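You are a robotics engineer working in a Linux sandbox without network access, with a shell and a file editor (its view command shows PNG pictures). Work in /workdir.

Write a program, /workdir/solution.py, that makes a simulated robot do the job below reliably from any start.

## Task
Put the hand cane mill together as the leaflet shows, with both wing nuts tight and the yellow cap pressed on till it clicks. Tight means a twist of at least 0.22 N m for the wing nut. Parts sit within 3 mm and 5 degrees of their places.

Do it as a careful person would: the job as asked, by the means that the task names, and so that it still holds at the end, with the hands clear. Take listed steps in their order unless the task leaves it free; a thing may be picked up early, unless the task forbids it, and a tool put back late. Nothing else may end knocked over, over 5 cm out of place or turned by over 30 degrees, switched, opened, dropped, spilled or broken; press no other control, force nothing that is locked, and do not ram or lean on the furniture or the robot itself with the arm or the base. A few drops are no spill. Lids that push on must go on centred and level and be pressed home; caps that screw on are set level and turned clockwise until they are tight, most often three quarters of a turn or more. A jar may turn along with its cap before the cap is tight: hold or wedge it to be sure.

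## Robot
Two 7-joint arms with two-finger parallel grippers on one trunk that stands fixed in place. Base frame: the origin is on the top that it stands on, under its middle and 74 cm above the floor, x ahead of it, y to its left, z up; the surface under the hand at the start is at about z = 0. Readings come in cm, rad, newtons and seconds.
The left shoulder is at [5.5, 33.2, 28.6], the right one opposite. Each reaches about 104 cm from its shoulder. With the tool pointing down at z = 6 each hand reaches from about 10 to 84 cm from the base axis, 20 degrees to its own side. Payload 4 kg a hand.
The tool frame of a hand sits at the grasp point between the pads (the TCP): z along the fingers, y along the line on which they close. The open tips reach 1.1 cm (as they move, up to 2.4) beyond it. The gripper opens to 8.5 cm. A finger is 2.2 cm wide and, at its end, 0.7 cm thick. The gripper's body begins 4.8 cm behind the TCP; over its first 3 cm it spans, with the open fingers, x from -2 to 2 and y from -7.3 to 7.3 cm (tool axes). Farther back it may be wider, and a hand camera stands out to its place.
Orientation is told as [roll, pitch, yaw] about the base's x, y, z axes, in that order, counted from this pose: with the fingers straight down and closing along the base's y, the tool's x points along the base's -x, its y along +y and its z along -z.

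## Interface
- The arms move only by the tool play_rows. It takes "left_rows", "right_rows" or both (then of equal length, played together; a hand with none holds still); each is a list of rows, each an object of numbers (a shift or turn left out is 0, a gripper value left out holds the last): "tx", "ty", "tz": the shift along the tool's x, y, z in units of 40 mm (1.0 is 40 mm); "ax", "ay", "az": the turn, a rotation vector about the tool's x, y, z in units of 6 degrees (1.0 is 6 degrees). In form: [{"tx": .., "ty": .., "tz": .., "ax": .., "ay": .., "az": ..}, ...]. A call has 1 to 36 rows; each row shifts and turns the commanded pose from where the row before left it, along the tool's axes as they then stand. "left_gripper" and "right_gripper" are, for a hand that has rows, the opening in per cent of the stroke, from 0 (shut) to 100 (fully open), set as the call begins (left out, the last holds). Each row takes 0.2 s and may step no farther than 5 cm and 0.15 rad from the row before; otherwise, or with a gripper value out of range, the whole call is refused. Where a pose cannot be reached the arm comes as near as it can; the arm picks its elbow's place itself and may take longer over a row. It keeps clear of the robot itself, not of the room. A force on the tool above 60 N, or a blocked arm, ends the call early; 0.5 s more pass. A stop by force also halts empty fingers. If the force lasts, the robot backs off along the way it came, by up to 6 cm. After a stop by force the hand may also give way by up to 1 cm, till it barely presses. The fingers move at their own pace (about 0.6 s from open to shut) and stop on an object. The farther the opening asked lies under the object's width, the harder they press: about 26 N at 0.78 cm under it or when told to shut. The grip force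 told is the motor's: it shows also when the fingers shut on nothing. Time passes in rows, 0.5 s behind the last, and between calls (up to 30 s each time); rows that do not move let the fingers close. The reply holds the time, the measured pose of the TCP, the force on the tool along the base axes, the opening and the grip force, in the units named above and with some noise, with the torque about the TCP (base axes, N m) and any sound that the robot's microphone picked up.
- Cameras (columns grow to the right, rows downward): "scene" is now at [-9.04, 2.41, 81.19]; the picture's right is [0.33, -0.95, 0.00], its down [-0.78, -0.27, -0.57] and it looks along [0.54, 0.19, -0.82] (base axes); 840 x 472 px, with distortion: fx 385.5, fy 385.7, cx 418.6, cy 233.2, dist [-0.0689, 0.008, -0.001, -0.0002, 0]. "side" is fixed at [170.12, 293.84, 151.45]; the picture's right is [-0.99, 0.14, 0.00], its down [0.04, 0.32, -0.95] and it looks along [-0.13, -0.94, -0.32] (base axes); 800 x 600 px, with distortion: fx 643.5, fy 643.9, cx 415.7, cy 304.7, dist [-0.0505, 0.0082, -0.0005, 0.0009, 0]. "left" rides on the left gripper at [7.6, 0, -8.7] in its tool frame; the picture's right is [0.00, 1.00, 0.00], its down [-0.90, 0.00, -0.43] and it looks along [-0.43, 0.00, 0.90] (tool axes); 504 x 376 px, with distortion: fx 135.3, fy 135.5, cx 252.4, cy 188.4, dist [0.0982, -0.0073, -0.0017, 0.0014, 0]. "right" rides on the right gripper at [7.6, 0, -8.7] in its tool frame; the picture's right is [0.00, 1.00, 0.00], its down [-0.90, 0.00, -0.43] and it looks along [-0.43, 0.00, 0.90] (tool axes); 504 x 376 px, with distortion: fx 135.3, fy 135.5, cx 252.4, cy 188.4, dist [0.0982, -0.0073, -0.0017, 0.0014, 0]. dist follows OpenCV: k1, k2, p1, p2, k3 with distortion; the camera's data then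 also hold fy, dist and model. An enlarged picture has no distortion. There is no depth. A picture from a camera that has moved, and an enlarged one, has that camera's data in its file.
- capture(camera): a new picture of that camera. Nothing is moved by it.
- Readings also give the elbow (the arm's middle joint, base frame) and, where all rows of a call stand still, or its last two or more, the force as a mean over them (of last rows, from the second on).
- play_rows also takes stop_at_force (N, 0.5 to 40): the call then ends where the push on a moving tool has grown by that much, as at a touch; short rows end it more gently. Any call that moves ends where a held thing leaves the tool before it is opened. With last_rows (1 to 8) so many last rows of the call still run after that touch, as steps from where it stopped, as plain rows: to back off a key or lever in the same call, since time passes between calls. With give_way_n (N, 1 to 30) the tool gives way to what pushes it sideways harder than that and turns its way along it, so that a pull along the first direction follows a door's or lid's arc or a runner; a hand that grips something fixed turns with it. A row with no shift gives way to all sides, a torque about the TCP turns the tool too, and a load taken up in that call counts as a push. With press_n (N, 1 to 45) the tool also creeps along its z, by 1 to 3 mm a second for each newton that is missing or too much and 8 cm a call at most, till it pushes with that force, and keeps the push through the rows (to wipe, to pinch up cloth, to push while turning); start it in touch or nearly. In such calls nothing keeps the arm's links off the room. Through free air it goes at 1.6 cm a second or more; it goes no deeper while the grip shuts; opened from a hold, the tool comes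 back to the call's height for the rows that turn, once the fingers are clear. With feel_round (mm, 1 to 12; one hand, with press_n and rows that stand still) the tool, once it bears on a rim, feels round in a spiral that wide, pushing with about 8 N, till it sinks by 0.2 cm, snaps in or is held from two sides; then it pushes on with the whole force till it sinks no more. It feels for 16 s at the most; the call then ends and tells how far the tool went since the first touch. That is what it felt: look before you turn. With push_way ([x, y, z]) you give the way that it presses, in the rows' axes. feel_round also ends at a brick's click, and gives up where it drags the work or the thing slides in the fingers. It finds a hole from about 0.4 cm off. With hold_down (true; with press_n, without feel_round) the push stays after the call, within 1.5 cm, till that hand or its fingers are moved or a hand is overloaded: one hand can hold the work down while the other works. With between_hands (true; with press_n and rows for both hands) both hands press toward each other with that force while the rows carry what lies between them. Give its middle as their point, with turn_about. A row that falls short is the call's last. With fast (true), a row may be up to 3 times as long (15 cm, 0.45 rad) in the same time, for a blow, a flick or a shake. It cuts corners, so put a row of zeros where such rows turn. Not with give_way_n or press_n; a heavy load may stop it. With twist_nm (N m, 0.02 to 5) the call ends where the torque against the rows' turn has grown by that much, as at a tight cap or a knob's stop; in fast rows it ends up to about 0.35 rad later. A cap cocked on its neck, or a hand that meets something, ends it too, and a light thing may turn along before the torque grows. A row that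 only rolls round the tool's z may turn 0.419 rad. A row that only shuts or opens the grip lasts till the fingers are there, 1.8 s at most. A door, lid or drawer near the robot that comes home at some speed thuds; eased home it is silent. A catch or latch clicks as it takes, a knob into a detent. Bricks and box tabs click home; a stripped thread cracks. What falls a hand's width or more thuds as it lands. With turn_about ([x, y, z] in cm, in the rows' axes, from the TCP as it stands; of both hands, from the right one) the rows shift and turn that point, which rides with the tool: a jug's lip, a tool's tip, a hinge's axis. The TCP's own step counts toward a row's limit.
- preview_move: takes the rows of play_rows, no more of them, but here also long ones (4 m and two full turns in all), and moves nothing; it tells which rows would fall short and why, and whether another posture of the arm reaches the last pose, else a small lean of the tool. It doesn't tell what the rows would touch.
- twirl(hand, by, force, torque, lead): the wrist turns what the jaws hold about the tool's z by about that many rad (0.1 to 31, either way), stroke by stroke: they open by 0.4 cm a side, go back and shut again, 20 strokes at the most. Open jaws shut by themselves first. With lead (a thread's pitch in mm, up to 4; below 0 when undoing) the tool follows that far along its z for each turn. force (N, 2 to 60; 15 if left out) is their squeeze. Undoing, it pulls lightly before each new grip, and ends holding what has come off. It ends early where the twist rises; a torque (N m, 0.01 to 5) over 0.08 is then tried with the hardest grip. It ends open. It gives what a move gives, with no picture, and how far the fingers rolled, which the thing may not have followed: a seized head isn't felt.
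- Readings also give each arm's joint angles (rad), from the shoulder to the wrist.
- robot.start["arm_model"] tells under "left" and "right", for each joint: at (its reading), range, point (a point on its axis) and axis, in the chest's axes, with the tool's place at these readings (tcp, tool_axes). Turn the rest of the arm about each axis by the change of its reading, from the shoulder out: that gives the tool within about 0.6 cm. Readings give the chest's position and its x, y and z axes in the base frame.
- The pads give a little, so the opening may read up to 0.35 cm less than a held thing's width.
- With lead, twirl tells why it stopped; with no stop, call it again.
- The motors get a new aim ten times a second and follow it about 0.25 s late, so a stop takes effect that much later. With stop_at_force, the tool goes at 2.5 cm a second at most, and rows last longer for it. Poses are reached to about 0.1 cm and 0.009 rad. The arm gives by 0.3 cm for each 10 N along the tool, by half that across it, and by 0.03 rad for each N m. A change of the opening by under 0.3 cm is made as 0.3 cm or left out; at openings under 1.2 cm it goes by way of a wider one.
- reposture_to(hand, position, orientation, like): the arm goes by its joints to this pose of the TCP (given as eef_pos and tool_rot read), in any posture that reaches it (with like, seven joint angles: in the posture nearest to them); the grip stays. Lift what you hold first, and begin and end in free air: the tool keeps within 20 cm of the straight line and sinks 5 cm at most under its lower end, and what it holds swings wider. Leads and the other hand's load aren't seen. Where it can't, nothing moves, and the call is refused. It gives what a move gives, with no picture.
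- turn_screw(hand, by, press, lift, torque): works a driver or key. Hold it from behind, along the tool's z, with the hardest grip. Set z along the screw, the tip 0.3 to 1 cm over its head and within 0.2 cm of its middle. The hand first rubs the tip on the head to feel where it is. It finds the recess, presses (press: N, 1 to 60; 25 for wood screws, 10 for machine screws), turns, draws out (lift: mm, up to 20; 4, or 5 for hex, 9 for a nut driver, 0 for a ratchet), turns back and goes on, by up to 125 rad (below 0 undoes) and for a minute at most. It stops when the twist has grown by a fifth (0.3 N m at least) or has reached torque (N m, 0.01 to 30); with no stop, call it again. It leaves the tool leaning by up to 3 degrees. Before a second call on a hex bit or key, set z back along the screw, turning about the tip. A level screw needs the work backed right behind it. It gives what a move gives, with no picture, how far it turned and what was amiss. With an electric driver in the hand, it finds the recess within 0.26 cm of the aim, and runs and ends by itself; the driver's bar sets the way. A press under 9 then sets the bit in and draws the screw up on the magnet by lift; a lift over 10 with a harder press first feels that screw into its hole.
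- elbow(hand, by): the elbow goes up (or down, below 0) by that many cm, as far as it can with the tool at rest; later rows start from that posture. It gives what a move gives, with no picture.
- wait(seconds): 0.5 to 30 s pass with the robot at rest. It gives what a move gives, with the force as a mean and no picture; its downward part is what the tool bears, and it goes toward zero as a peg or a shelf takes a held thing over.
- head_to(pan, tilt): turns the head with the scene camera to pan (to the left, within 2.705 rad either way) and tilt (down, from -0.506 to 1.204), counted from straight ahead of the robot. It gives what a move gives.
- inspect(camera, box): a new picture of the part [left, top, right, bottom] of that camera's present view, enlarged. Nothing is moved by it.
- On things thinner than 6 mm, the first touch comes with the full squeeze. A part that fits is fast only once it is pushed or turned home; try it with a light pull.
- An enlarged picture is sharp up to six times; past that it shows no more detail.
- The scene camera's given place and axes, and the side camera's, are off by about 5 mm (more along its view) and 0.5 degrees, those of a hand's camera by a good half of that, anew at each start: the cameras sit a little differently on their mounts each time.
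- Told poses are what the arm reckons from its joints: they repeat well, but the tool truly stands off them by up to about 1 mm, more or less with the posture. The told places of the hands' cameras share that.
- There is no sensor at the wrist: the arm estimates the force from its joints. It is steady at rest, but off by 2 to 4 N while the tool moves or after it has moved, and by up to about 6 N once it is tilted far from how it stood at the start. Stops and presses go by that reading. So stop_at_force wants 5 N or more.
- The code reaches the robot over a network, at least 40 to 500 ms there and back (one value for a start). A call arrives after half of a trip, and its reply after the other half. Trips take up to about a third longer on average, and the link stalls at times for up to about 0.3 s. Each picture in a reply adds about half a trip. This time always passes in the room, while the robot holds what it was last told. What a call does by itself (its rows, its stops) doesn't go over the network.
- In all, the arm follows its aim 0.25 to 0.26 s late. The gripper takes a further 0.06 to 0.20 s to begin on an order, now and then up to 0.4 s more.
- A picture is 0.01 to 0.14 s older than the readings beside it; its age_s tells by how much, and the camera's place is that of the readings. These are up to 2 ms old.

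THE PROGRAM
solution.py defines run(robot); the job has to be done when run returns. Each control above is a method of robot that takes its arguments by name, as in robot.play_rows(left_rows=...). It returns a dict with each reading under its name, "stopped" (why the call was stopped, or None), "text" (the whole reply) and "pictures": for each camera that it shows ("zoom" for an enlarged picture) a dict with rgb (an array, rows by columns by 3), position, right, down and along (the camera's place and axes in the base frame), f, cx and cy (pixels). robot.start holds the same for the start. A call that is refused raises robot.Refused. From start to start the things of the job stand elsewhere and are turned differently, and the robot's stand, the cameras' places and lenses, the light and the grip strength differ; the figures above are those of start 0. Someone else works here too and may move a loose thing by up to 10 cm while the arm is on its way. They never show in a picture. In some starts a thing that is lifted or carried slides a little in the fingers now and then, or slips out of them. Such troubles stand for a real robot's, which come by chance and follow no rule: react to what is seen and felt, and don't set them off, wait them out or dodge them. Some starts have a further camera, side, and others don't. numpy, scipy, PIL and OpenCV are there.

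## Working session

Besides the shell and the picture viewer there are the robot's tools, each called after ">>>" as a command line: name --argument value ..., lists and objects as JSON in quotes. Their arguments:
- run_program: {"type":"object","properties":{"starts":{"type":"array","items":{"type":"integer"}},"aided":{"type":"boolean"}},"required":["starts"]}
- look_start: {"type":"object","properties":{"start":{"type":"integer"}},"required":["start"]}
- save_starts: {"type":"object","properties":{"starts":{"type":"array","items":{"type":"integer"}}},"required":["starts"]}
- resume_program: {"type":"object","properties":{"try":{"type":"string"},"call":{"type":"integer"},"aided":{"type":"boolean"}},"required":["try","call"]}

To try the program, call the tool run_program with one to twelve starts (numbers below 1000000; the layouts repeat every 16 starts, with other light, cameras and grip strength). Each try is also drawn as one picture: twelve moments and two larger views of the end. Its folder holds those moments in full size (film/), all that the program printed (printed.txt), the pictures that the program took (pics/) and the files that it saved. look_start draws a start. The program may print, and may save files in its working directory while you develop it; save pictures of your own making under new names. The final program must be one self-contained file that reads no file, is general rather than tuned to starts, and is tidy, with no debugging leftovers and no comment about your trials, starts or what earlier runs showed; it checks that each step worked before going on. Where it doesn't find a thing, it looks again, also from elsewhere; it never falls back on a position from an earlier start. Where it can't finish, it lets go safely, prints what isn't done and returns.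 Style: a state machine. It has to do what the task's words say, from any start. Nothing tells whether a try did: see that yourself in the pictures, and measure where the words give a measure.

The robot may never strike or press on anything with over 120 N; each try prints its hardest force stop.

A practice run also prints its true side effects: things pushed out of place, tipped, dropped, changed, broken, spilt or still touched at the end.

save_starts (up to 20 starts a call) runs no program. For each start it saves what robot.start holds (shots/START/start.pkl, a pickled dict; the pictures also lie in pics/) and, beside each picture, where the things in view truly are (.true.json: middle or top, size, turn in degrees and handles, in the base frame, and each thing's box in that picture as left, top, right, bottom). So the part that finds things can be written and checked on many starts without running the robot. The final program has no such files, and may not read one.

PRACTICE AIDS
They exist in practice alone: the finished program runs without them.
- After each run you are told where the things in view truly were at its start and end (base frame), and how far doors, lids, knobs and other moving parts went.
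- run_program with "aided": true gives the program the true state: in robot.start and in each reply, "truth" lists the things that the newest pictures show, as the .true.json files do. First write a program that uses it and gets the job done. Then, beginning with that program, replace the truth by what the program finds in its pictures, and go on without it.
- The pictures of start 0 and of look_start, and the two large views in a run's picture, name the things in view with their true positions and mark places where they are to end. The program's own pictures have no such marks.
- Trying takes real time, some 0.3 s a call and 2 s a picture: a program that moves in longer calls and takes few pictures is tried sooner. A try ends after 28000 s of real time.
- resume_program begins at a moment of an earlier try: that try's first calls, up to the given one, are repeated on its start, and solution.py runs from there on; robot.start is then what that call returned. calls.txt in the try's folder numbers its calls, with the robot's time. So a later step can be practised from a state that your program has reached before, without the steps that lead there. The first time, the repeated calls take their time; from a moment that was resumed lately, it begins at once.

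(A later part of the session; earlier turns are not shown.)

```bash
cd /workdir && wc -l src/* dev/hooks.py dev/x1.py && cat src/a_geom.py src/b_vision.py
```

```text
   157 src/a_geom.py
   212 src/b_vision.py
   143 src/c_shapes.py
   201 src/d_arm.py
   132 src/e_kinds.py
   168 src/f_find.py
   130 src/g_world.py
   147 src/h_plan.py
   166 src/i_rig.py
    43 src/j_seats.py
   268 src/k_skills.py
   152 src/l_job.py
    31 dev/hooks.py
    32 dev/x1.py
  1982 total
import contextlib
import functools
import itertools
import math

import cv2
import numpy as np
from scipy.spatial import ConvexHull
from scipy.spatial.transform import Rotation

# ----------------------------------------------------------------------------------------------
# Geometry. Lengths are in cm, angles in rad, poses are 4 x 4 matrices.
# ----------------------------------------------------------------------------------------------
PI = math.pi
UP = np.array([0.0, 0.0, 1.0])


def shift(x=0.0, y=0.0, z=0.0):
    pose = np.eye(4)
    pose[:3, 3] = x, y, z
    return pose


def turn(x=0.0, y=0.0, z=0.0):
    """The pose of a rotation vector."""
    pose = np.eye(4)
    pose[:3, :3] = cv2.Rodrigues(np.array([x, y, z], float))[0]
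    return pose


def inverse(pose):
    back = np.eye(4)
    back[:3, :3] = pose[:3, :3].T
    back[:3, 3] = -pose[:3, :3].T @ pose[:3, 3]
    return back


def apply(pose, points):
    return np.asarray(points, float) @ pose[:3, :3].T + pose[:3, 3]


def rotvec(pose):
    return Rotation.from_matrix(pose[:3, :3]).as_rotvec()


def unit(vectors):
    vectors = np.asarray(vectors, float)
    return vectors / np.maximum(np.linalg.norm(vectors, axis=-1, keepdims=True), 1e-12)


def wrap(angle, period=2 * PI):
    return (angle + period / 2) % period - period / 2


def heading(vector):
    return math.atan2(vector[1], vector[0])


def ring(radius, z, sides=24, phase=0.0, x=0.0, y=0.0):
    angles = phase + np.arange(sides) * 2 * PI / sides
    return np.c_[x + radius * np.cos(angles), y + radius * np.sin(angles), np.full(sides, float(z))]


class Shape:
    """A body made of convex solids, with lines drawn on it (the rims of holes)."""

    def __init__(self):
        self.solids = []
        self.corners = []
        self.edges = np.zeros((0, 13))  # two ends, the normals of both faces, sharp or not

    @property
    def girth(self):
        """Roughly the body's size."""
        return float(np.linalg.norm(np.ptp(np.vstack(self.corners), axis=0)))

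    def hull(self, points, drawn=True):
        points = np.asarray(points, float)
        hull = ConvexHull(points)
        planes = hull.equations
        self.solids.append(planes[np.unique(planes.round(4) + 0.0, axis=0, return_index=True)[1]])
        self.corners.append(points[hull.vertices])
        rows = []
        for i, (triangle, neighbours) in enumerate(zip(hull.simplices, hull.neighbors)):
            for k, j in enumerate(neighbours):
                bend = planes[i, :3] @ planes[j, :3]
                if drawn and i < j and bend < 0.99999:
                    a, b = points[np.delete(triangle, k)]
                    rows.append([*a, *b, *planes[i, :3], *planes[j, :3], bend < 0.8])
        if rows:
            self.edges = np.vstack([self.edges, rows])
        return self

    def box(self, xs, ys, zs, drawn=True):
        return self.hull([(x, y, z) for x in xs for y in ys for z in zs], drawn)

    def lathe(self, profile, sides=24, drawn=True, **place):
        """A convex solid of revolution about z from its (radius, z) profile."""
        return self.hull(np.vstack([ring(r, z, sides, **place) for r, z in profile]), drawn)

    def outline(self, points, normal):
        points = np.asarray(points, float)
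        rows = [[*a, *b, *normal, *normal, 1] for a, b in zip(points, np.roll(points, 1, axis=0))]
        self.edges = np.vstack([self.edges, rows])
        return self

    def add(self, other, pose):
        """Takes in another body that stands at that pose."""
        self.solids += [planes @ inverse(pose) for planes in other.solids]
        self.corners += [apply(pose, corners) for corners in other.corners]
        ends = apply(pose, other.edges[:, :6].reshape(-1, 3)).reshape(-1, 6)
        normals = (other.edges[:, 6:12].reshape(-1, 3) @ pose[:3, :3].T).reshape(-1, 6)
        self.edges = np.vstack([self.edges, np.c_[ends, normals, other.edges[:, 12]]])
        return self

    def cloud(self, spacing):
        """Its corners, and points spread over its faces."""
        points = []
        for corners in self.corners:
            for a, b, c in corners[ConvexHull(corners).simplices]:
                count = math.ceil(np.linalg.norm([b - a, c - a, c - b], axis=1).max() / spacing)
                points += [a + (b - a) * i / count + (c - a) * j / count for i in range(count + 1) for j in range(count + 1 - i)]
        points = np.vstack([*self.corners, points])
        return points[np.unique(np.round(points / spacing), axis=0, return_index=True)[1]]

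    def hides(self, eye, points, skin=0.03):
        """Which points this body hides from the eye (both in its own frame)."""
        hidden = np.zeros(len(points), bool)
        for planes in self.solids:
            start = planes[:, :3] @ eye + planes[:, 3] + skin
            rate = (points - eye) @ planes[:, :3].T
            rate[np.abs(rate) < 1e-9] = 1e-9
            crossing = -start / rate
            enters = np.where(rate < 0, crossing, 0).max(1)
            leaves = np.where(rate > 0, crossing, 1).min(1)
            hidden |= enters < leaves
        return hidden

    def seen_edges(self, eye, spacing):
        """Points and directions along the edges that face the eye, spaced by that angle."""
        a, b = self.edges[:, 0:3], self.edges[:, 3:6]
        sight = eye - a
        first = (self.edges[:, 6:9] * sight).sum(1) > 0
        second = (self.edges[:, 9:12] * sight).sum(1) > 0
        shows = (first != second) | (first & (self.edges[:, 12] > 0))
        a, along, sight = a[shows], (b - a)[shows], sight[shows]
        lengths = np.linalg.norm(np.cross(along, sight), axis=1) / (sight ** 2).sum(1) + 1e-9
        ends = np.cumsum(lengths)
        at = np.arange(spacing / 2, ends[-1] if len(ends) else 0, spacing)
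        edge = np.searchsorted(ends, at)
        points = a[edge] + along[edge] * (1 - (ends[edge] - at) / lengths[edge])[:, None]
        return points, unit(along[edge])


def around(points, reach):
    """The points, each shifted by reach along and against the three axes."""
    return (np.reshape(points, (-1, 1, 3)) + reach * np.vstack([np.eye(3), -np.eye(3)])).reshape(-1, 3)
from a_geom import *  # DEV


# ----------------------------------------------------------------------------------------------
# Pictures, and fitting shapes to their edges
# ----------------------------------------------------------------------------------------------
def camera_pose(data):
    pose = shift(*data["position"])
    axes = np.column_stack([data["right"], data["down"], data["along"]])
    pose[:3, :3] = Rotation.from_matrix(axes).as_matrix()
    return pose


class View:
    """A picture without distortion, with its camera's pose and the bodies that may stand in its way."""

    def __init__(self, data, pose, screens=()):
        self.rgb = data["rgb"]
        self.focal, self.middle = data["f"], np.array([data["cx"], data["cy"]])
        if "dist" in data:
            lens = np.array([[self.focal, 0, data["cx"]], [0, self.focal, data["cy"]], [0, 0, 1]])
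            self.rgb = cv2.undistort(self.rgb, lens, np.array(data["dist"], float))
        self.pose = pose
        self.screens = list(screens)
        self.size = np.array(self.rgb.shape[1::-1])
        self.smooth = cv2.GaussianBlur(self.rgb.astype(np.float32), (0, 0), 0.8)
        self.fields = {}

    @property
    def eye(self):
        return self.pose[:3, 3]

    def pixels(self, points):
        local = (np.asarray(points, float) - self.eye) @ self.pose[:3, :3]
        return self.middle + self.focal * local[..., :2] / np.maximum(local[..., 2:], 1e-3)

    def scale(self, point):
        """Pixels to a cm at that point."""
        return self.focal / max((point - self.eye) @ self.pose[:3, 2], 3.0)

    def rays(self, pixels):
        flat = (np.asarray(pixels, float) - self.middle) / self.focal
        return np.concatenate([flat, np.ones_like(flat[..., :1])], -1) @ self.pose[:3, :3].T

    def on_level(self, pixels, z):
        rays = self.rays(pixels)
        return self.eye + rays * ((z - self.eye[2]) / np.minimum(rays[..., 2:], -1e-3))

    def holds(self, pixels, border=3):
        return ((pixels > border) & (pixels < self.size - 1 - border)).all(-1)

    def sample(self, pixels, image=None):
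        pixels = np.asarray(pixels, np.float32)
        return cv2.remap(self.smooth if image is None else image, pixels[..., 0], pixels[..., 1],
                         cv2.INTER_LINEAR, borderMode=cv2.BORDER_REPLICATE)

    def clear(self, points, screens=()):
        """Which points lie in the picture with nothing known in front of them."""
        free = self.holds(self.pixels(points))
        for shape, pose in [*self.screens, *screens]:
            back = inverse(pose)
            free[free] = ~shape.hides(apply(back, self.eye), apply(back, points[free]))
        return free

    def cover(self, shape, pose, border=0):
        """The pixels that the shape covers, with a border of so many pixels."""
        mask = np.zeros(self.size[::-1], np.uint8)
        for corners in shape.corners:
            pixels = np.clip(self.pixels(apply(pose, corners)), -5000, 5000)
            cv2.fillConvexPoly(mask, cv2.convexHull(np.round(pixels * 8).astype(np.int32)), 1, shift=3)
        return cv2.dilate(mask, np.ones((2 * border + 1,) * 2, np.uint8)) > 0

    def trace(self, shape, pose, spacing=4.0, screens=()):
        """The shape's visible edge points in the base frame, their pixels and their normals there."""
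        points, along = shape.seen_edges(apply(inverse(pose), self.eye), spacing / self.focal)
        points, along = apply(pose, points), along @ pose[:3, :3].T
        free = self.clear(points, [(shape, pose), *screens])
        points, along = points[free], along[free]
        pixels = self.pixels(points)
        tangents = unit(self.pixels(points + 0.01 * along) - pixels)
        return points, pixels, tangents[:, ::-1] * (1, -1)

    def edge_field(self, blur):
        """For each pixel, the way its colour changes as a doubled angle, as long as the edge is clear."""
        level = max(0, round(2 * math.log2(max(blur, 1.0))))
        if level not in self.fields:
            blur = 2 ** (level / 2)
            image = cv2.GaussianBlur(self.smooth, (0, 0), 0.45 * blur)
            across, down = (cv2.Sobel(image, cv2.CV_32F, k, 1 - k, scale=1 / 8) for k in (1, 0))
            field = np.dstack([(across ** 2 - down ** 2).sum(2), 2 * (across * down).sum(2)])
            floor = (2.5 + 0.03 * image.mean(2)) ** 2 / blur
            field /= (np.linalg.norm(field, axis=2) + floor)[..., None]
            self.fields[level] = cv2.GaussianBlur(field, (0, 0), 0.7 * blur)
        return self.fields[level]

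    def edges_across(self, pixels, normals, reach):
        """Where the colour changes along each normal: offsets in pixels, and how clearly (0 to 1).
        The slow changes of shadows and edges that run another way don't count."""
        steps = np.arange(-reach - 5, reach + 6)
        line = pixels[:, None] + steps[None, :, None] * normals[:, None]
        tangents = normals[:, None, ::-1] * (1, -1)
        left, middle, right = (self.sample(line + k * tangents) for k in (-2, 0, 2))
        colour = (left + middle + right) / 3
        change = np.linalg.norm(colour[:, 2:] - colour[:, :-2], axis=2) / 2
        before, at, after = change[:, 3:-5], change[:, 4:-4], change[:, 5:-3]
        peaks = (at >= before) & (at > after)
        offsets = steps[5:-5] + np.where(peaks, (after - before) / np.maximum(4 * at - 2 * before - 2 * after, 1e-6), 0)
        stray = 0.4 * np.minimum(change[:, :-8], change[:, 8:]) + 0.12 * np.linalg.norm(right - left, axis=2)[:, 5:-5]
        contrast = np.maximum(at - stray, 0) / (1.2 + 0.012 * colour[:, 5:-5].mean(2))
        return offsets, peaks * contrast ** 2 / (1 + contrast ** 2) * (1 + 0.15 * np.log1p(contrast))


def settle(slopes, offsets, strengths, reach, stiffness, so_far):
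    """The small change of parameters that draws the edge points onto the picture's edges.
    Neighbouring points err alike, so all together count as no more than 80."""
    change = np.zeros(slopes.shape[1])
    for spread in np.geomspace(reach / 2, max(0.7, reach / 6), 10):
        pull = strengths * np.exp(-0.5 * ((offsets - (slopes @ change)[:, None]) / spread) ** 2)
        total = pull.sum(1)
        weights = total / (total + 0.15) * min(1, 80 / len(total)) / spread ** 2
        aims = (pull * offsets).sum(1) / (total + 1e-9)
        normal = slopes.T @ (slopes * weights[:, None]) + np.diag(stiffness)
        change = np.linalg.solve(normal, slopes.T @ (weights * aims) - stiffness * so_far)
    return change


def moved(pose, change, frame):
    """The pose after a small shift and turn along the axes of frame, about its origin."""
    return frame @ shift(*change[:3]) @ turn(*change[3:]) @ inverse(frame) @ pose


def edge_slopes(view, points, pixels, normals, frame):
    """How far each edge point moves along its normal for each of the six changes in frame."""
    axes = frame[:3, :3].T
    motions = [*axes, *(np.cross(axis, points - frame[:3, 3]) for axis in axes)]
    return np.column_stack([((view.pixels(points + 1e-4 * motion) - pixels) * normals).sum(1) for motion in motions]) * 1e4


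def edge_hits(views, shape, pose, screens=()):
    """For each visible edge point of the shape, how well it lies on an edge of the picture (0 to 1)."""
    hits = [np.zeros(0)]
    for view in views:
        _, pixels, normals = view.trace(shape, pose, 3.0, screens)
        if len(pixels):
            offsets, strengths = view.edges_across(pixels, normals, 2)
            hits.append(np.minimum(1, strengths * np.exp(-0.5 * (offsets / 1.1) ** 2)).max(1))
    return np.concatenate(hits)


def edge_support(views, shape, pose, screens=()):
    """The share of the shape's visible edges that the pictures show. A few points count for less."""
    hits = edge_hits(views, shape, pose, screens)
    return float(hits.sum() / (len(hits) + 6))


def fit(views, shape, pose, doubt, reaches=(8, 4, 3), frame=None, screens=()):
    """Draws the shape onto the pictures' edges. doubt: how far off the pose may be, along and
    about the axes of frame (upright axes at the shape's origin if left out)."""
    frame = shift(*pose[:3, 3]) if frame is None else frame
    stiffness = 1 / np.maximum(doubt, 1e-6) ** 2
    total = np.zeros(6)
    for reach in reaches:
        slopes, offsets, strengths = [], [], []
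        for view in views:
            points, pixels, normals = view.trace(shape, pose, 3.0, screens)
            if len(points):
                slopes.append(edge_slopes(view, points, pixels, normals, frame))
                offset, strength = view.edges_across(pixels, normals, reach)
                offsets.append(offset)
                strengths.append(strength)
        if sum(map(len, slopes)) < 12:
            break
        change = settle(np.vstack(slopes), np.vstack(offsets), np.vstack(strengths), reach, stiffness, total)
        total += change
        pose = moved(pose, change, frame)
    return pose


def best_fit(view, shape, poses, doubt, frame, screens=(), trust=0.03):
    """The (support, pose) of the best of the fits that begin at the poses. The first is trusted a little more."""
    fits = [fit([view], shape, pose, doubt, (12, 8, 5, 3), frame, screens) for pose in poses]
    supports = np.array([edge_support([view], shape, pose, screens) for pose in fits])
    best = (supports + trust * (np.arange(len(fits)) == 0)).argmax()
    return supports[best], fits[best]


def search(view, shape, poses, span, axes=((1, 0, 0), (0, 1, 0)), keep=1, apart=0.0, screens=()):
    """Tries the poses, each shifted by up to span along two axes; gives the best (score, pose) pairs
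    that are turned by about so many rad apart."""
    axes = np.array(axes, float)
    scale = view.scale(poses[0][:3, 3])
    step = max(2.0 / scale, span / 9)
    line = np.arange(-round(span / step), round(span / step) + 1) * step
    grid = np.stack(np.meshgrid(line, line), -1).reshape(-1, 2)
    field = view.edge_field(step * scale / 2)
    spacing = max(3.0, shape.girth * scale / 45)
    results = []
    for pose in poses:
        points, pixels, normals = view.trace(shape, pose, spacing, screens)
        if len(points) < 12:
            continue
        motion = np.stack([view.pixels(points + axis) - view.pixels(points - axis) for axis in axes]) / 2
        tried = view.sample(pixels + np.tensordot(grid, motion, 1), field)
        doubled = np.c_[normals[:, 0] ** 2 - normals[:, 1] ** 2, 2 * normals[:, 0] * normals[:, 1]]
        scores = np.maximum((tried * doubled).sum(2), 0).sum(1) / (len(points) + 8)
        best = scores.argmax()
        results.append((float(scores[best]), shift(*grid[best] @ axes) @ pose))
    kept = []
    for score, pose in sorted(results, key=lambda result: -result[0]):
        if len(kept) < keep and all(np.abs(pose - other)[:3, :3].max() >= apart for _, other in kept):
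            kept.append((score, pose))
    return kept
```

```bash
cd /workdir && cat src/c_shapes.py src/d_arm.py
```

```text
from b_vision import *  # DEV


# ----------------------------------------------------------------------------------------------
# The shapes of the mill's parts and of the hand. A part's origin is under its middle or its bore.
# ----------------------------------------------------------------------------------------------
PITCH = 5.5  # from one roller to the next
POST = 12.5  # from the middle roller to a post
BOSS_TOP, POST_TOP, STUD_TOP = 4.6, 14.2, 17.0
POCKET = (-2.75, -4.5)
POCKET_FLOOR = 3.2
NECK, FLANGE = 1.3, 1.2  # the heights of a bush's two steps
STUB, SHORT_HEX, LONG_HEX = 2.0, 15.4, 17.8  # where a roller's body begins and its hexagon ends
PLATE_THICKNESS = 1.4
RACK_TOP, RACK_HOLES = 2.7, (-8.5, 0.0, 8.5)
GEAR_HEIGHT, HUB_HEIGHT = 2.4, 2.15


def rectangle(x, y, z, middle=(0.0, 0.0)):
    return [(middle[0] + a * x, middle[1] + b * y, z) for a, b in ((1, 1), (1, -1), (-1, -1), (-1, 1))]


def base_shape():
    """x runs along the rollers toward the spout's end, y away from the guide's pocket."""
    shape = Shape().box((-14.9, 14.9), (-7.06, 5.36), (0, 3.7), False).box((-8.5, 8.5), (-2.2, 2.2), (0, BOSS_TOP), False)
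    shape.box((-5.73, 0.23), (-6.08, -2.92), (0, BOSS_TOP), False)
    shape.box((-17.8, 17.8), (-2.2, 0.5), (0, 1.2), False).box((9.2, 10.8), (-9.3, -7), (0, 2.6), False)  # lugs and spout
    shape.outline(rectangle(8.5, 2.2, BOSS_TOP), UP).outline(rectangle(14.9, 6.21, 3.8, (0, -0.85)), UP)
    shape.outline(rectangle(2.55, 1.15, BOSS_TOP, POCKET), UP).outline(rectangle(2.975, 1.575, BOSS_TOP, POCKET), UP)
    for x in (-PITCH, 0, PITCH):
        shape.outline(ring(1.03, BOSS_TOP, x=x), UP)
    for x in (-POST, POST):
        shape.lathe([(0.9, 4.0), (0.9, POST_TOP)], x=x)
        shape.lathe([(0.4, POST_TOP + 0.02), (0.4, STUD_TOP - 0.1), (0.3, STUD_TOP)], x=x)
    return shape


def bush_shape():
    shape = Shape().lathe([(0.9, 0), (1.0, 0.1), (1.0, NECK - 0.01)]).lathe([(1.6, NECK), (1.6, 2.4), (1.5, 2.5)])
    return shape.outline(ring(0.63, 2.5), UP).outline(ring(0.63, 0), -UP)


def roller_shape(long):
    """With its hexagon taken as round, since the way that it is turned is seldom known."""
    top = LONG_HEX if long else SHORT_HEX
    shape = Shape().lathe([(0.5, 0), (0.6, 0.1), (0.6, STUB - 0.01)]).lathe([(2.59, STUB), (2.59, 10.0)], 32)
    shape.lathe([(0.6, 10.01), (0.6, 12.9)]).lathe([(0.55, 12.91), (0.55, top - 0.4), (0.385, top)])
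    return shape.lathe([(0.4, top + 0.01), (0.4, 18.68), (0.28, 18.8)]) if long else shape


def plate_shape():
    shape = Shape().box((-14.5, 14.5), (-2.2, 2.2), (0, PLATE_THICKNESS))
    for x, radius in ((-POST, 0.44), (-PITCH, 1.03), (0, 1.03), (PITCH, 1.03), (POST, 0.44)):
        shape.outline(ring(radius, PLATE_THICKNESS, x=x), UP).outline(ring(radius, 0, x=x), -UP)
    return shape


def nut_shape():
    shape = Shape().lathe([(0.88, 0), (0.76, 1.2)])
    wing = ((0.84, 0.28), (1.68, 0.54), (2.1, 1.88), (1.78, 2.5), (1.15, 2.5), (0.74, 1.4))
    for side in (-1, 1):
        shape.hull([(side * x, y, z) for x, z in wing for y in (-0.2, 0.2)])
    return shape.outline(ring(0.43, 0), -UP).outline(ring(0.43, 1.2), UP)


def gear_shape():
    shape = Shape().lathe([(2.54, 0), (2.54, 1.2)], 30, False).lathe([(1.3, 1.21), (1.3, 2.3), (1.2, GEAR_HEIGHT)])
    tooth = ((2.54, -0.068), (2.92, -0.031), (2.92, 0.031), (2.54, 0.068))
    teeth = np.array([(radius * math.cos(angle + off), radius * math.sin(angle + off), 0)
                      for angle in (np.arange(30) + 0.5) * PI / 15 for radius, off in tooth])
    shape.outline(teeth + 1.2 * UP, UP).outline(teeth, -UP)
    return shape.outline(ring(0.6, GEAR_HEIGHT, 6), UP).outline(ring(0.6, 0, 6), -UP)


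def crank_shape():
    shape = Shape().lathe([(1.3, 0), (1.3, HUB_HEIGHT)]).box((1.0, 12.2), (-0.85, 0.85), (1.3, 2.0))
    shape.lathe([(0.77, 2.01), (1.15, 3.4), (1.15, 7.0), (0.8, 7.8)], x=11.0).lathe([(0.8, 0), (0.8, 1.29)], 6, False, x=11.0)
    return shape.outline(ring(0.6, HUB_HEIGHT, 6), UP).outline(ring(0.6, 0, 6), -UP)


def cap_shape():
    return Shape().lathe([(1.25, 0), (1.25, 1.9), (0.95, 2.2)]).outline(ring(0.42, 0), -UP)


def guide_shape():
    shape = Shape().box((-2.5, 2.5), (-1.1, 1.1), (0, 9.0))
    for side in (-1, 1):
        shape.outline(apply(shift(0, side * 1.1, 6.45) @ turn(x=PI / 2), ring(1.5, 0)), (0, side, 0))
    return shape


def rack_shape():
    shape = Shape().box((-12, 12), (-4, 4), (0, RACK_TOP))
    for x in RACK_HOLES:
        shape.outline(ring(0.73, RACK_TOP, x=x), UP)
    return shape


def leaflet_shape():
    """The sheet on its stand, in strips. It leans back along x."""
    profile = np.linspace((0, 0.5), (15, 26.5), 6)
    shape = Shape()
    for strip in zip(profile, profile[1:]):
        shape.hull([(x + back, y, z) for x, z in strip for y in (-21, 21) for back in (0, 0.2)], False)
    for side in (-1, 1):
        shape.outline([(0, -21, 0.5), (0, 21, 0.5), (15, 21, 26.5), (15, -21, 26.5)], side * unit((-26, 0, 15)))
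    return shape


def tip_reach(width):
    """How far beyond the TCP the finger tips stand at this opening."""
    return math.sqrt(5.715 ** 2 - (width / 2 - 0.55) ** 2) - 3.28


@functools.lru_cache(64)
def finger_shape(width):
    """The fingers in the tool frame."""
    shape, tip, half = Shape(), tip_reach(width), width / 2
    face = [(side * 1.1, tip - 3.75) for side in (-1, 1)]
    face += [(side * 0.55 * (1 + math.cos(angle)), tip - 0.55 * (1 - math.sin(angle)))
             for side in (-1, 1) for angle in np.linspace(0, PI / 2, 4)]
    for side in (-1, 1):
        for layer in ((0.002, 0.15), (0.152, 0.65)):
            shape.hull([(x, side * (half + y), z) for x, z in face for y in layer])
        shape.box((-1.9, 1.9), (side * (half + 0.1), side * (half + 2.5)), (tip - 6, tip - 4.0), False)
        shape.box((-0.7, 0.7), (side * (half + 0.66), side * (half + 1.3)), (tip - 4, tip - 0.7), False)
    return shape


def palm_shape():
    return Shape().box((-2, 2), (-3.8, 3.8), (-8.8, -4.8))


@functools.lru_cache(64)
def hand_shape(width):
    """The gripper behind its fingers, its camera and the wrist, in the tool frame."""
    tip, half = tip_reach(width), width / 2
    span = 6.5 + 0.1 * width
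    links = ((half + 2.5, tip - 4.0), (half + 3.1, tip - 4.8), (span, -4.8), (span, -9.0), (half + 0.1, -9.0), (half + 0.1, tip - 4.0))
    shape = palm_shape().lathe([(3.8, -8.8), (4.7, -17), (4.7, -25), (6.5, -36)], 12)
    for side in (-1, 1):
        shape.hull([(x, side * y, z) for x in (-1.95, 1.95) for y, z in links])
    return shape.box((-5.4, 9.8), (-2, 2), (-12.4, -8.7)).box((0, 7.9), (-4.5, 4.5), (-18, -15))
from c_shapes import *  # DEV


# ----------------------------------------------------------------------------------------------
# The arms
# ----------------------------------------------------------------------------------------------
DOWN = np.diag([-1.0, 1.0, -1.0, 1.0])  # the tool's pose when its angles read zero
HALF_TURN = np.diag([-1.0, -1.0, 1.0, 1.0])
UPPER_ARM, FOREARM, WRIST_TO_TCP = 42.08, 31.43, 30.95
STROKE = 8.5
MAST_BERTH = 12.0  # how far the links keep from the axis of the mast that bears the head
PACE, TURN_PACE = 4.8, 0.145  # the longest row
MOUNT = shift(7.62, 0, -8.65) @ turn(y=-0.4445) @ turn(z=PI / 2)  # a hand's camera in its tool frame
# Postures are (azimuth, shoulder, elbow, forearm roll, wrist, hand roll), with the elbow up.
LOWEST = np.array([-2.7, -0.9, 0.25, -2.5, 0.3, -2.85])
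HIGHEST = np.array([2.7, 1.75, 2.52, 2.5, 2.0, 2.85])


def lens_pixels(lens, pose, points):
    """Where points show in the whole picture of a camera with this lens data and pose."""
    local = apply(inverse(pose), points)
    flat = np.clip(local[:, :2] / np.maximum(local[:, 2:], 1e-3), -2, 2)
    square = (flat ** 2).sum(1, keepdims=True)
    bend = lens.get("dist", (0, 0))
    return flat * (1 + bend[0] * square + bend[1] * square ** 2) * lens["f"] + (lens["cx"], lens["cy"])


def box_around(lens, pose, points):
    """The part of a camera's picture that holds the points, shaped like the whole picture."""
    size = np.array(lens["rgb"].shape[1::-1], float)
    pixels = lens_pixels(lens, pose, points)
    low, high = pixels.min(0), pixels.max(0)
    half = size / 2 * np.clip(((high - low) / size).max(), 1 / 6, 0.99)
    middle = np.clip((low + high) / 2, half, size - 1 - half)
    return [int(round(value)) for value in (*(middle - half), *(middle + half))]


class Link:
    """The robot, with its newest readings and the sounds that it has heard."""

    def __init__(self, robot):
        self.robot = robot
        self.readings = dict(robot.start)
        self.sounds = []

    def call(self, control, **arguments):
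        reply = getattr(self.robot, control)(**arguments)
        self.readings.update(reply)
        self.sounds += [line for line in reply["text"].splitlines() if line.startswith("heard")]
        return reply


class Arm:
    """One arm with its gripper and its camera."""

    def __init__(self, link, side):
        self.link, self.side = link, side
        self.sign = 1 if side == "left" else -1
        start = link.robot.start
        joints = np.array(start["arm_model"][side]["point"])
        self.shoulder = start["chest position"] + np.array([*joints[0, :2], joints[1, 2]]) @ np.array(start["chest axes"])
        self.lens = start["pictures"][side]
        self.mount, self.mount_support = MOUNT, 0.0
        self.parked = False

    def reading(self, name):
        return np.array(self.link.readings[f"{self.side}_{name}"], float)

    @property
    def pose(self):
        pose = shift(*self.reading("eef_pos"))
        pose[:3, :3] = Rotation.from_euler("xyz", self.reading("tool_rot")).as_matrix()
        return pose @ DOWN

    @property
    def width(self):
        return float(self.reading("grip_width"))

    def postures(self, poses):
        """The postures for a stack of tool poses, and by how much they stay within their limits."""
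        wrist = poses[..., :3, 3] - WRIST_TO_TCP * poses[..., :3, 2] - self.shoulder
        azimuth, out = np.arctan2(wrist[..., 1], wrist[..., 0]), np.hypot(wrist[..., 0], wrist[..., 1])
        fold = ((wrist ** 2).sum(-1) - UPPER_ARM ** 2 - FOREARM ** 2) / (2 * UPPER_ARM * FOREARM)
        elbow = np.arccos(np.clip(fold, -1, 1))
        lean = np.arctan2(out, wrist[..., 2]) - np.arctan2(FOREARM * np.sin(elbow), UPPER_ARM + FOREARM * np.cos(elbow))
        c, s, dip_c, dip_s = np.cos(azimuth), np.sin(azimuth), np.cos(lean + elbow), np.sin(lean + elbow)
        forearm = np.stack([np.stack([c * dip_c, s * dip_c, -dip_s], -1), np.stack([-s, c, 0 * c], -1),
                            np.stack([c * dip_s, s * dip_s, dip_c], -1)], -2)
        hand = forearm @ (poses @ HALF_TURN)[..., :3, :3]
        postures = np.stack([azimuth, lean, elbow, np.arctan2(hand[..., 1, 2], hand[..., 0, 2]),
                             np.arccos(np.clip(hand[..., 2, 2], -1, 1)), np.arctan2(hand[..., 2, 1], -hand[..., 2, 0])], -1)
        nearest = np.clip(-self.shoulder[0] * c - self.shoulder[1] * s, 0, out)
        off_mast = np.hypot(self.shoulder[0] + nearest * c, self.shoulder[1] + nearest * s) - MAST_BERTH
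        return postures, np.minimum(np.minimum(postures - LOWEST, HIGHEST - postures).min(-1), off_mast / 20)

    def pose_in(self, posture):
        azimuth, lean, elbow, forearm_roll, wrist, hand_roll = posture
        pose = shift(*self.shoulder) @ turn(z=azimuth) @ turn(y=lean) @ shift(z=UPPER_ARM) @ turn(y=elbow) @ shift(z=FOREARM)
        return pose @ turn(z=forearm_roll) @ turn(y=wrist) @ turn(z=hand_roll) @ shift(z=WRIST_TO_TCP) @ HALF_TURN

    def over(self, azimuth, out, z):
        """The pose that points down at that place about the shoulder, with the camera on the far side."""
        return shift(*self.shoulder[:2], z) @ turn(z=azimuth) @ shift(x=out) @ turn(z=PI) @ DOWN

    def raised(self, pose, level):
        """The pose lifted straight up to that level, or as far as the arm reaches."""
        poses = np.array([shift(z=rise) @ pose for rise in np.linspace(0, max(0.0, level - pose[2, 3]), 13)])
        return poses[max(0, np.argmin([*(self.postures(poses)[1] > 0), False]) - 1)]

    def swing(self, start, goal, hump):
        """Poses a row apart on the joints' own way from start to goal, with the arm leant back by hump on the way."""
        first, last = self.postures(np.array([start, goal]))[0]
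        roll = self.sign * self.reading("joint angles")[6]
        first[5] = roll + wrap(first[5] - roll)
        lean_back = hump * np.array([0, -1, 0, 0, 1, 0])
        count = 4
        while True:
            poses = [self.pose_in(first + (last - first) * t + lean_back * math.sin(PI * t)) for t in np.linspace(0, 1, count + 1)]
            steps = [inverse(one) @ other for one, other in zip(poses, poses[1:])]
            longest = max(max(np.linalg.norm(step[:3, 3]) / PACE, np.linalg.norm(rotvec(step)) / TURN_PACE) for step in steps)
            if longest < 1:
                return [start, *poses[1:-1], goal]
            count = math.ceil(count * longest + 0.3)

    def rows_through(self, poses, pace):
        """The rows that lead from the present pose through the poses, none longer than pace."""
        rows, here = [], self.pose
        for pose in poses:
            way, twist = pose[:3, 3] - here[:3, 3], rotvec(inverse(here) @ pose)
            count = max(1, math.ceil(max(np.linalg.norm(way) / pace, np.linalg.norm(twist) / min(TURN_PACE, pace / 12))))
            for _ in range(count):
                step = here[:3, :3].T @ way / count
                values = [*step / 4.0, *np.degrees(twist / count) / 6.0]
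                rows.append({name: round(float(value), 6) for name, value in zip(("tx", "ty", "tz", "ax", "ay", "az"), values)})
                here = here @ shift(*step) @ turn(*twist / count)
        return rows

    def follow(self, poses, pace=PACE, opening=None, **options):
        """Plays the rows through the poses. Gives the reason why they were stopped, if they were."""
        rows = self.rows_through(poses, pace)
        if opening is not None:
            options[f"{self.side}_gripper"] = float(np.clip(opening / STROKE * 100, 0, 100))
        stopped = None
        while rows and not stopped:
            stopped = self.link.call("play_rows", **{f"{self.side}_rows": rows[:36]}, **options)["stopped"]
            rows = rows[36:]
        return stopped

    def grip(self, opening):
        self.follow([self.pose], opening=opening)

    def press(self, poses, **options):
        """Follows the poses with options that make the tool push straight down."""
        return self.follow(poses, push_way=(-self.pose[2, :3]).round(4).tolist(), **options)

    def circle(self, angles, point, sink=0.0, **options):
        """Turns the hand about the vertical through the point to each of the angles in turn, sinking on the way."""
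        start, way = self.pose, [0.0]
        for angle in angles:
            way += list(np.linspace(way[-1], angle, math.ceil(abs(angle - way[-1]) / (0.98 * TURN_PACE)) + 1)[1:])
        poses = [moved(start, (0, 0, -depth, 0, 0, angle), shift(*point)) for angle, depth in zip(way, np.linspace(0, sink, len(way)))]
        return (self.press if "press_n" in options else self.follow)(poses[1:], **options)

    def lift_elbow(self):
        """Brings the elbow back up, where it has sunk to one side on the way."""
        lean = self.postures(self.pose)[0][1]
        sunk = self.shoulder[2] + UPPER_ARM * math.cos(lean) - self.reading("elbow")[2]
        if sunk > 4.0:
            self.link.call("elbow", hand=self.side, by=round(float(sunk), 1))
            say(self.link.n, "elbow", round(sunk, 1), self.reading("elbow"), self.reading("joint angles"))  # DEV

    def untwist(self):
        """Brings the joints into the posture that the ways are planned for."""
        azimuth, lean, elbow, forearm_roll, wrist, hand_roll = self.postures(self.pose)[0].tolist()
        like = [-self.sign * azimuth, lean, 0.0, elbow, self.sign * forearm_roll, wrist, self.sign * hand_roll]
        self.link.call("reposture_to", hand=self.side, position=self.reading("eef_pos").tolist(),
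                       orientation=self.reading("tool_rot").tolist(), like=like)

    def strays_from(self, pose):
        off = inverse(pose) @ self.pose
        return np.linalg.norm(off[:3, 3]) > 1.0 or np.linalg.norm(rotvec(off)) > 0.05

    def look(self, points=None):
        """A picture from the hand's camera: the whole of it, or an enlarged part that holds the points."""
        if points is None:
            data = self.link.call("capture", camera=self.side)["pictures"][self.side]
        else:
            data = self.link.call("inspect", camera=self.side, box=box_around(self.lens, self.pose @ MOUNT, points))["pictures"]["zoom"]
        return View(data, self.pose @ self.mount, [(finger_shape(round(self.width, 1)), self.pose), (palm_shape(), self.pose)])

    def calibrate(self):
        """Finds how the camera truly sits from where the half-open fingers show."""
        fingers = finger_shape(round(self.width, 2))
        view = self.look(apply(self.pose, [(x, y * (self.width / 2 + 1.8), z) for x, z in ((-1.6, 3), (1.6, -2)) for y in (-1, 1)]))
        view.screens, view.pose = [], MOUNT
        depths = [shift(*MOUNT[:3, 2] * depth) for depth in np.linspace(-1.0, 1.0, 9)]
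        fits = [fit([view], fingers, pose, np.array([0.3] * 3 + [0.004] * 3), (10, 6, 4, 3))
                for _, pose in search(view, fingers, depths, 0.8, MOUNT[:3, :2].T, keep=3)]
        support, pose = max(((edge_support([view], fingers, pose), pose) for pose in fits), key=lambda result: result[0])
        if support > max(0.5, self.mount_support):
            self.mount, self.mount_support = inverse(pose) @ MOUNT, support
```

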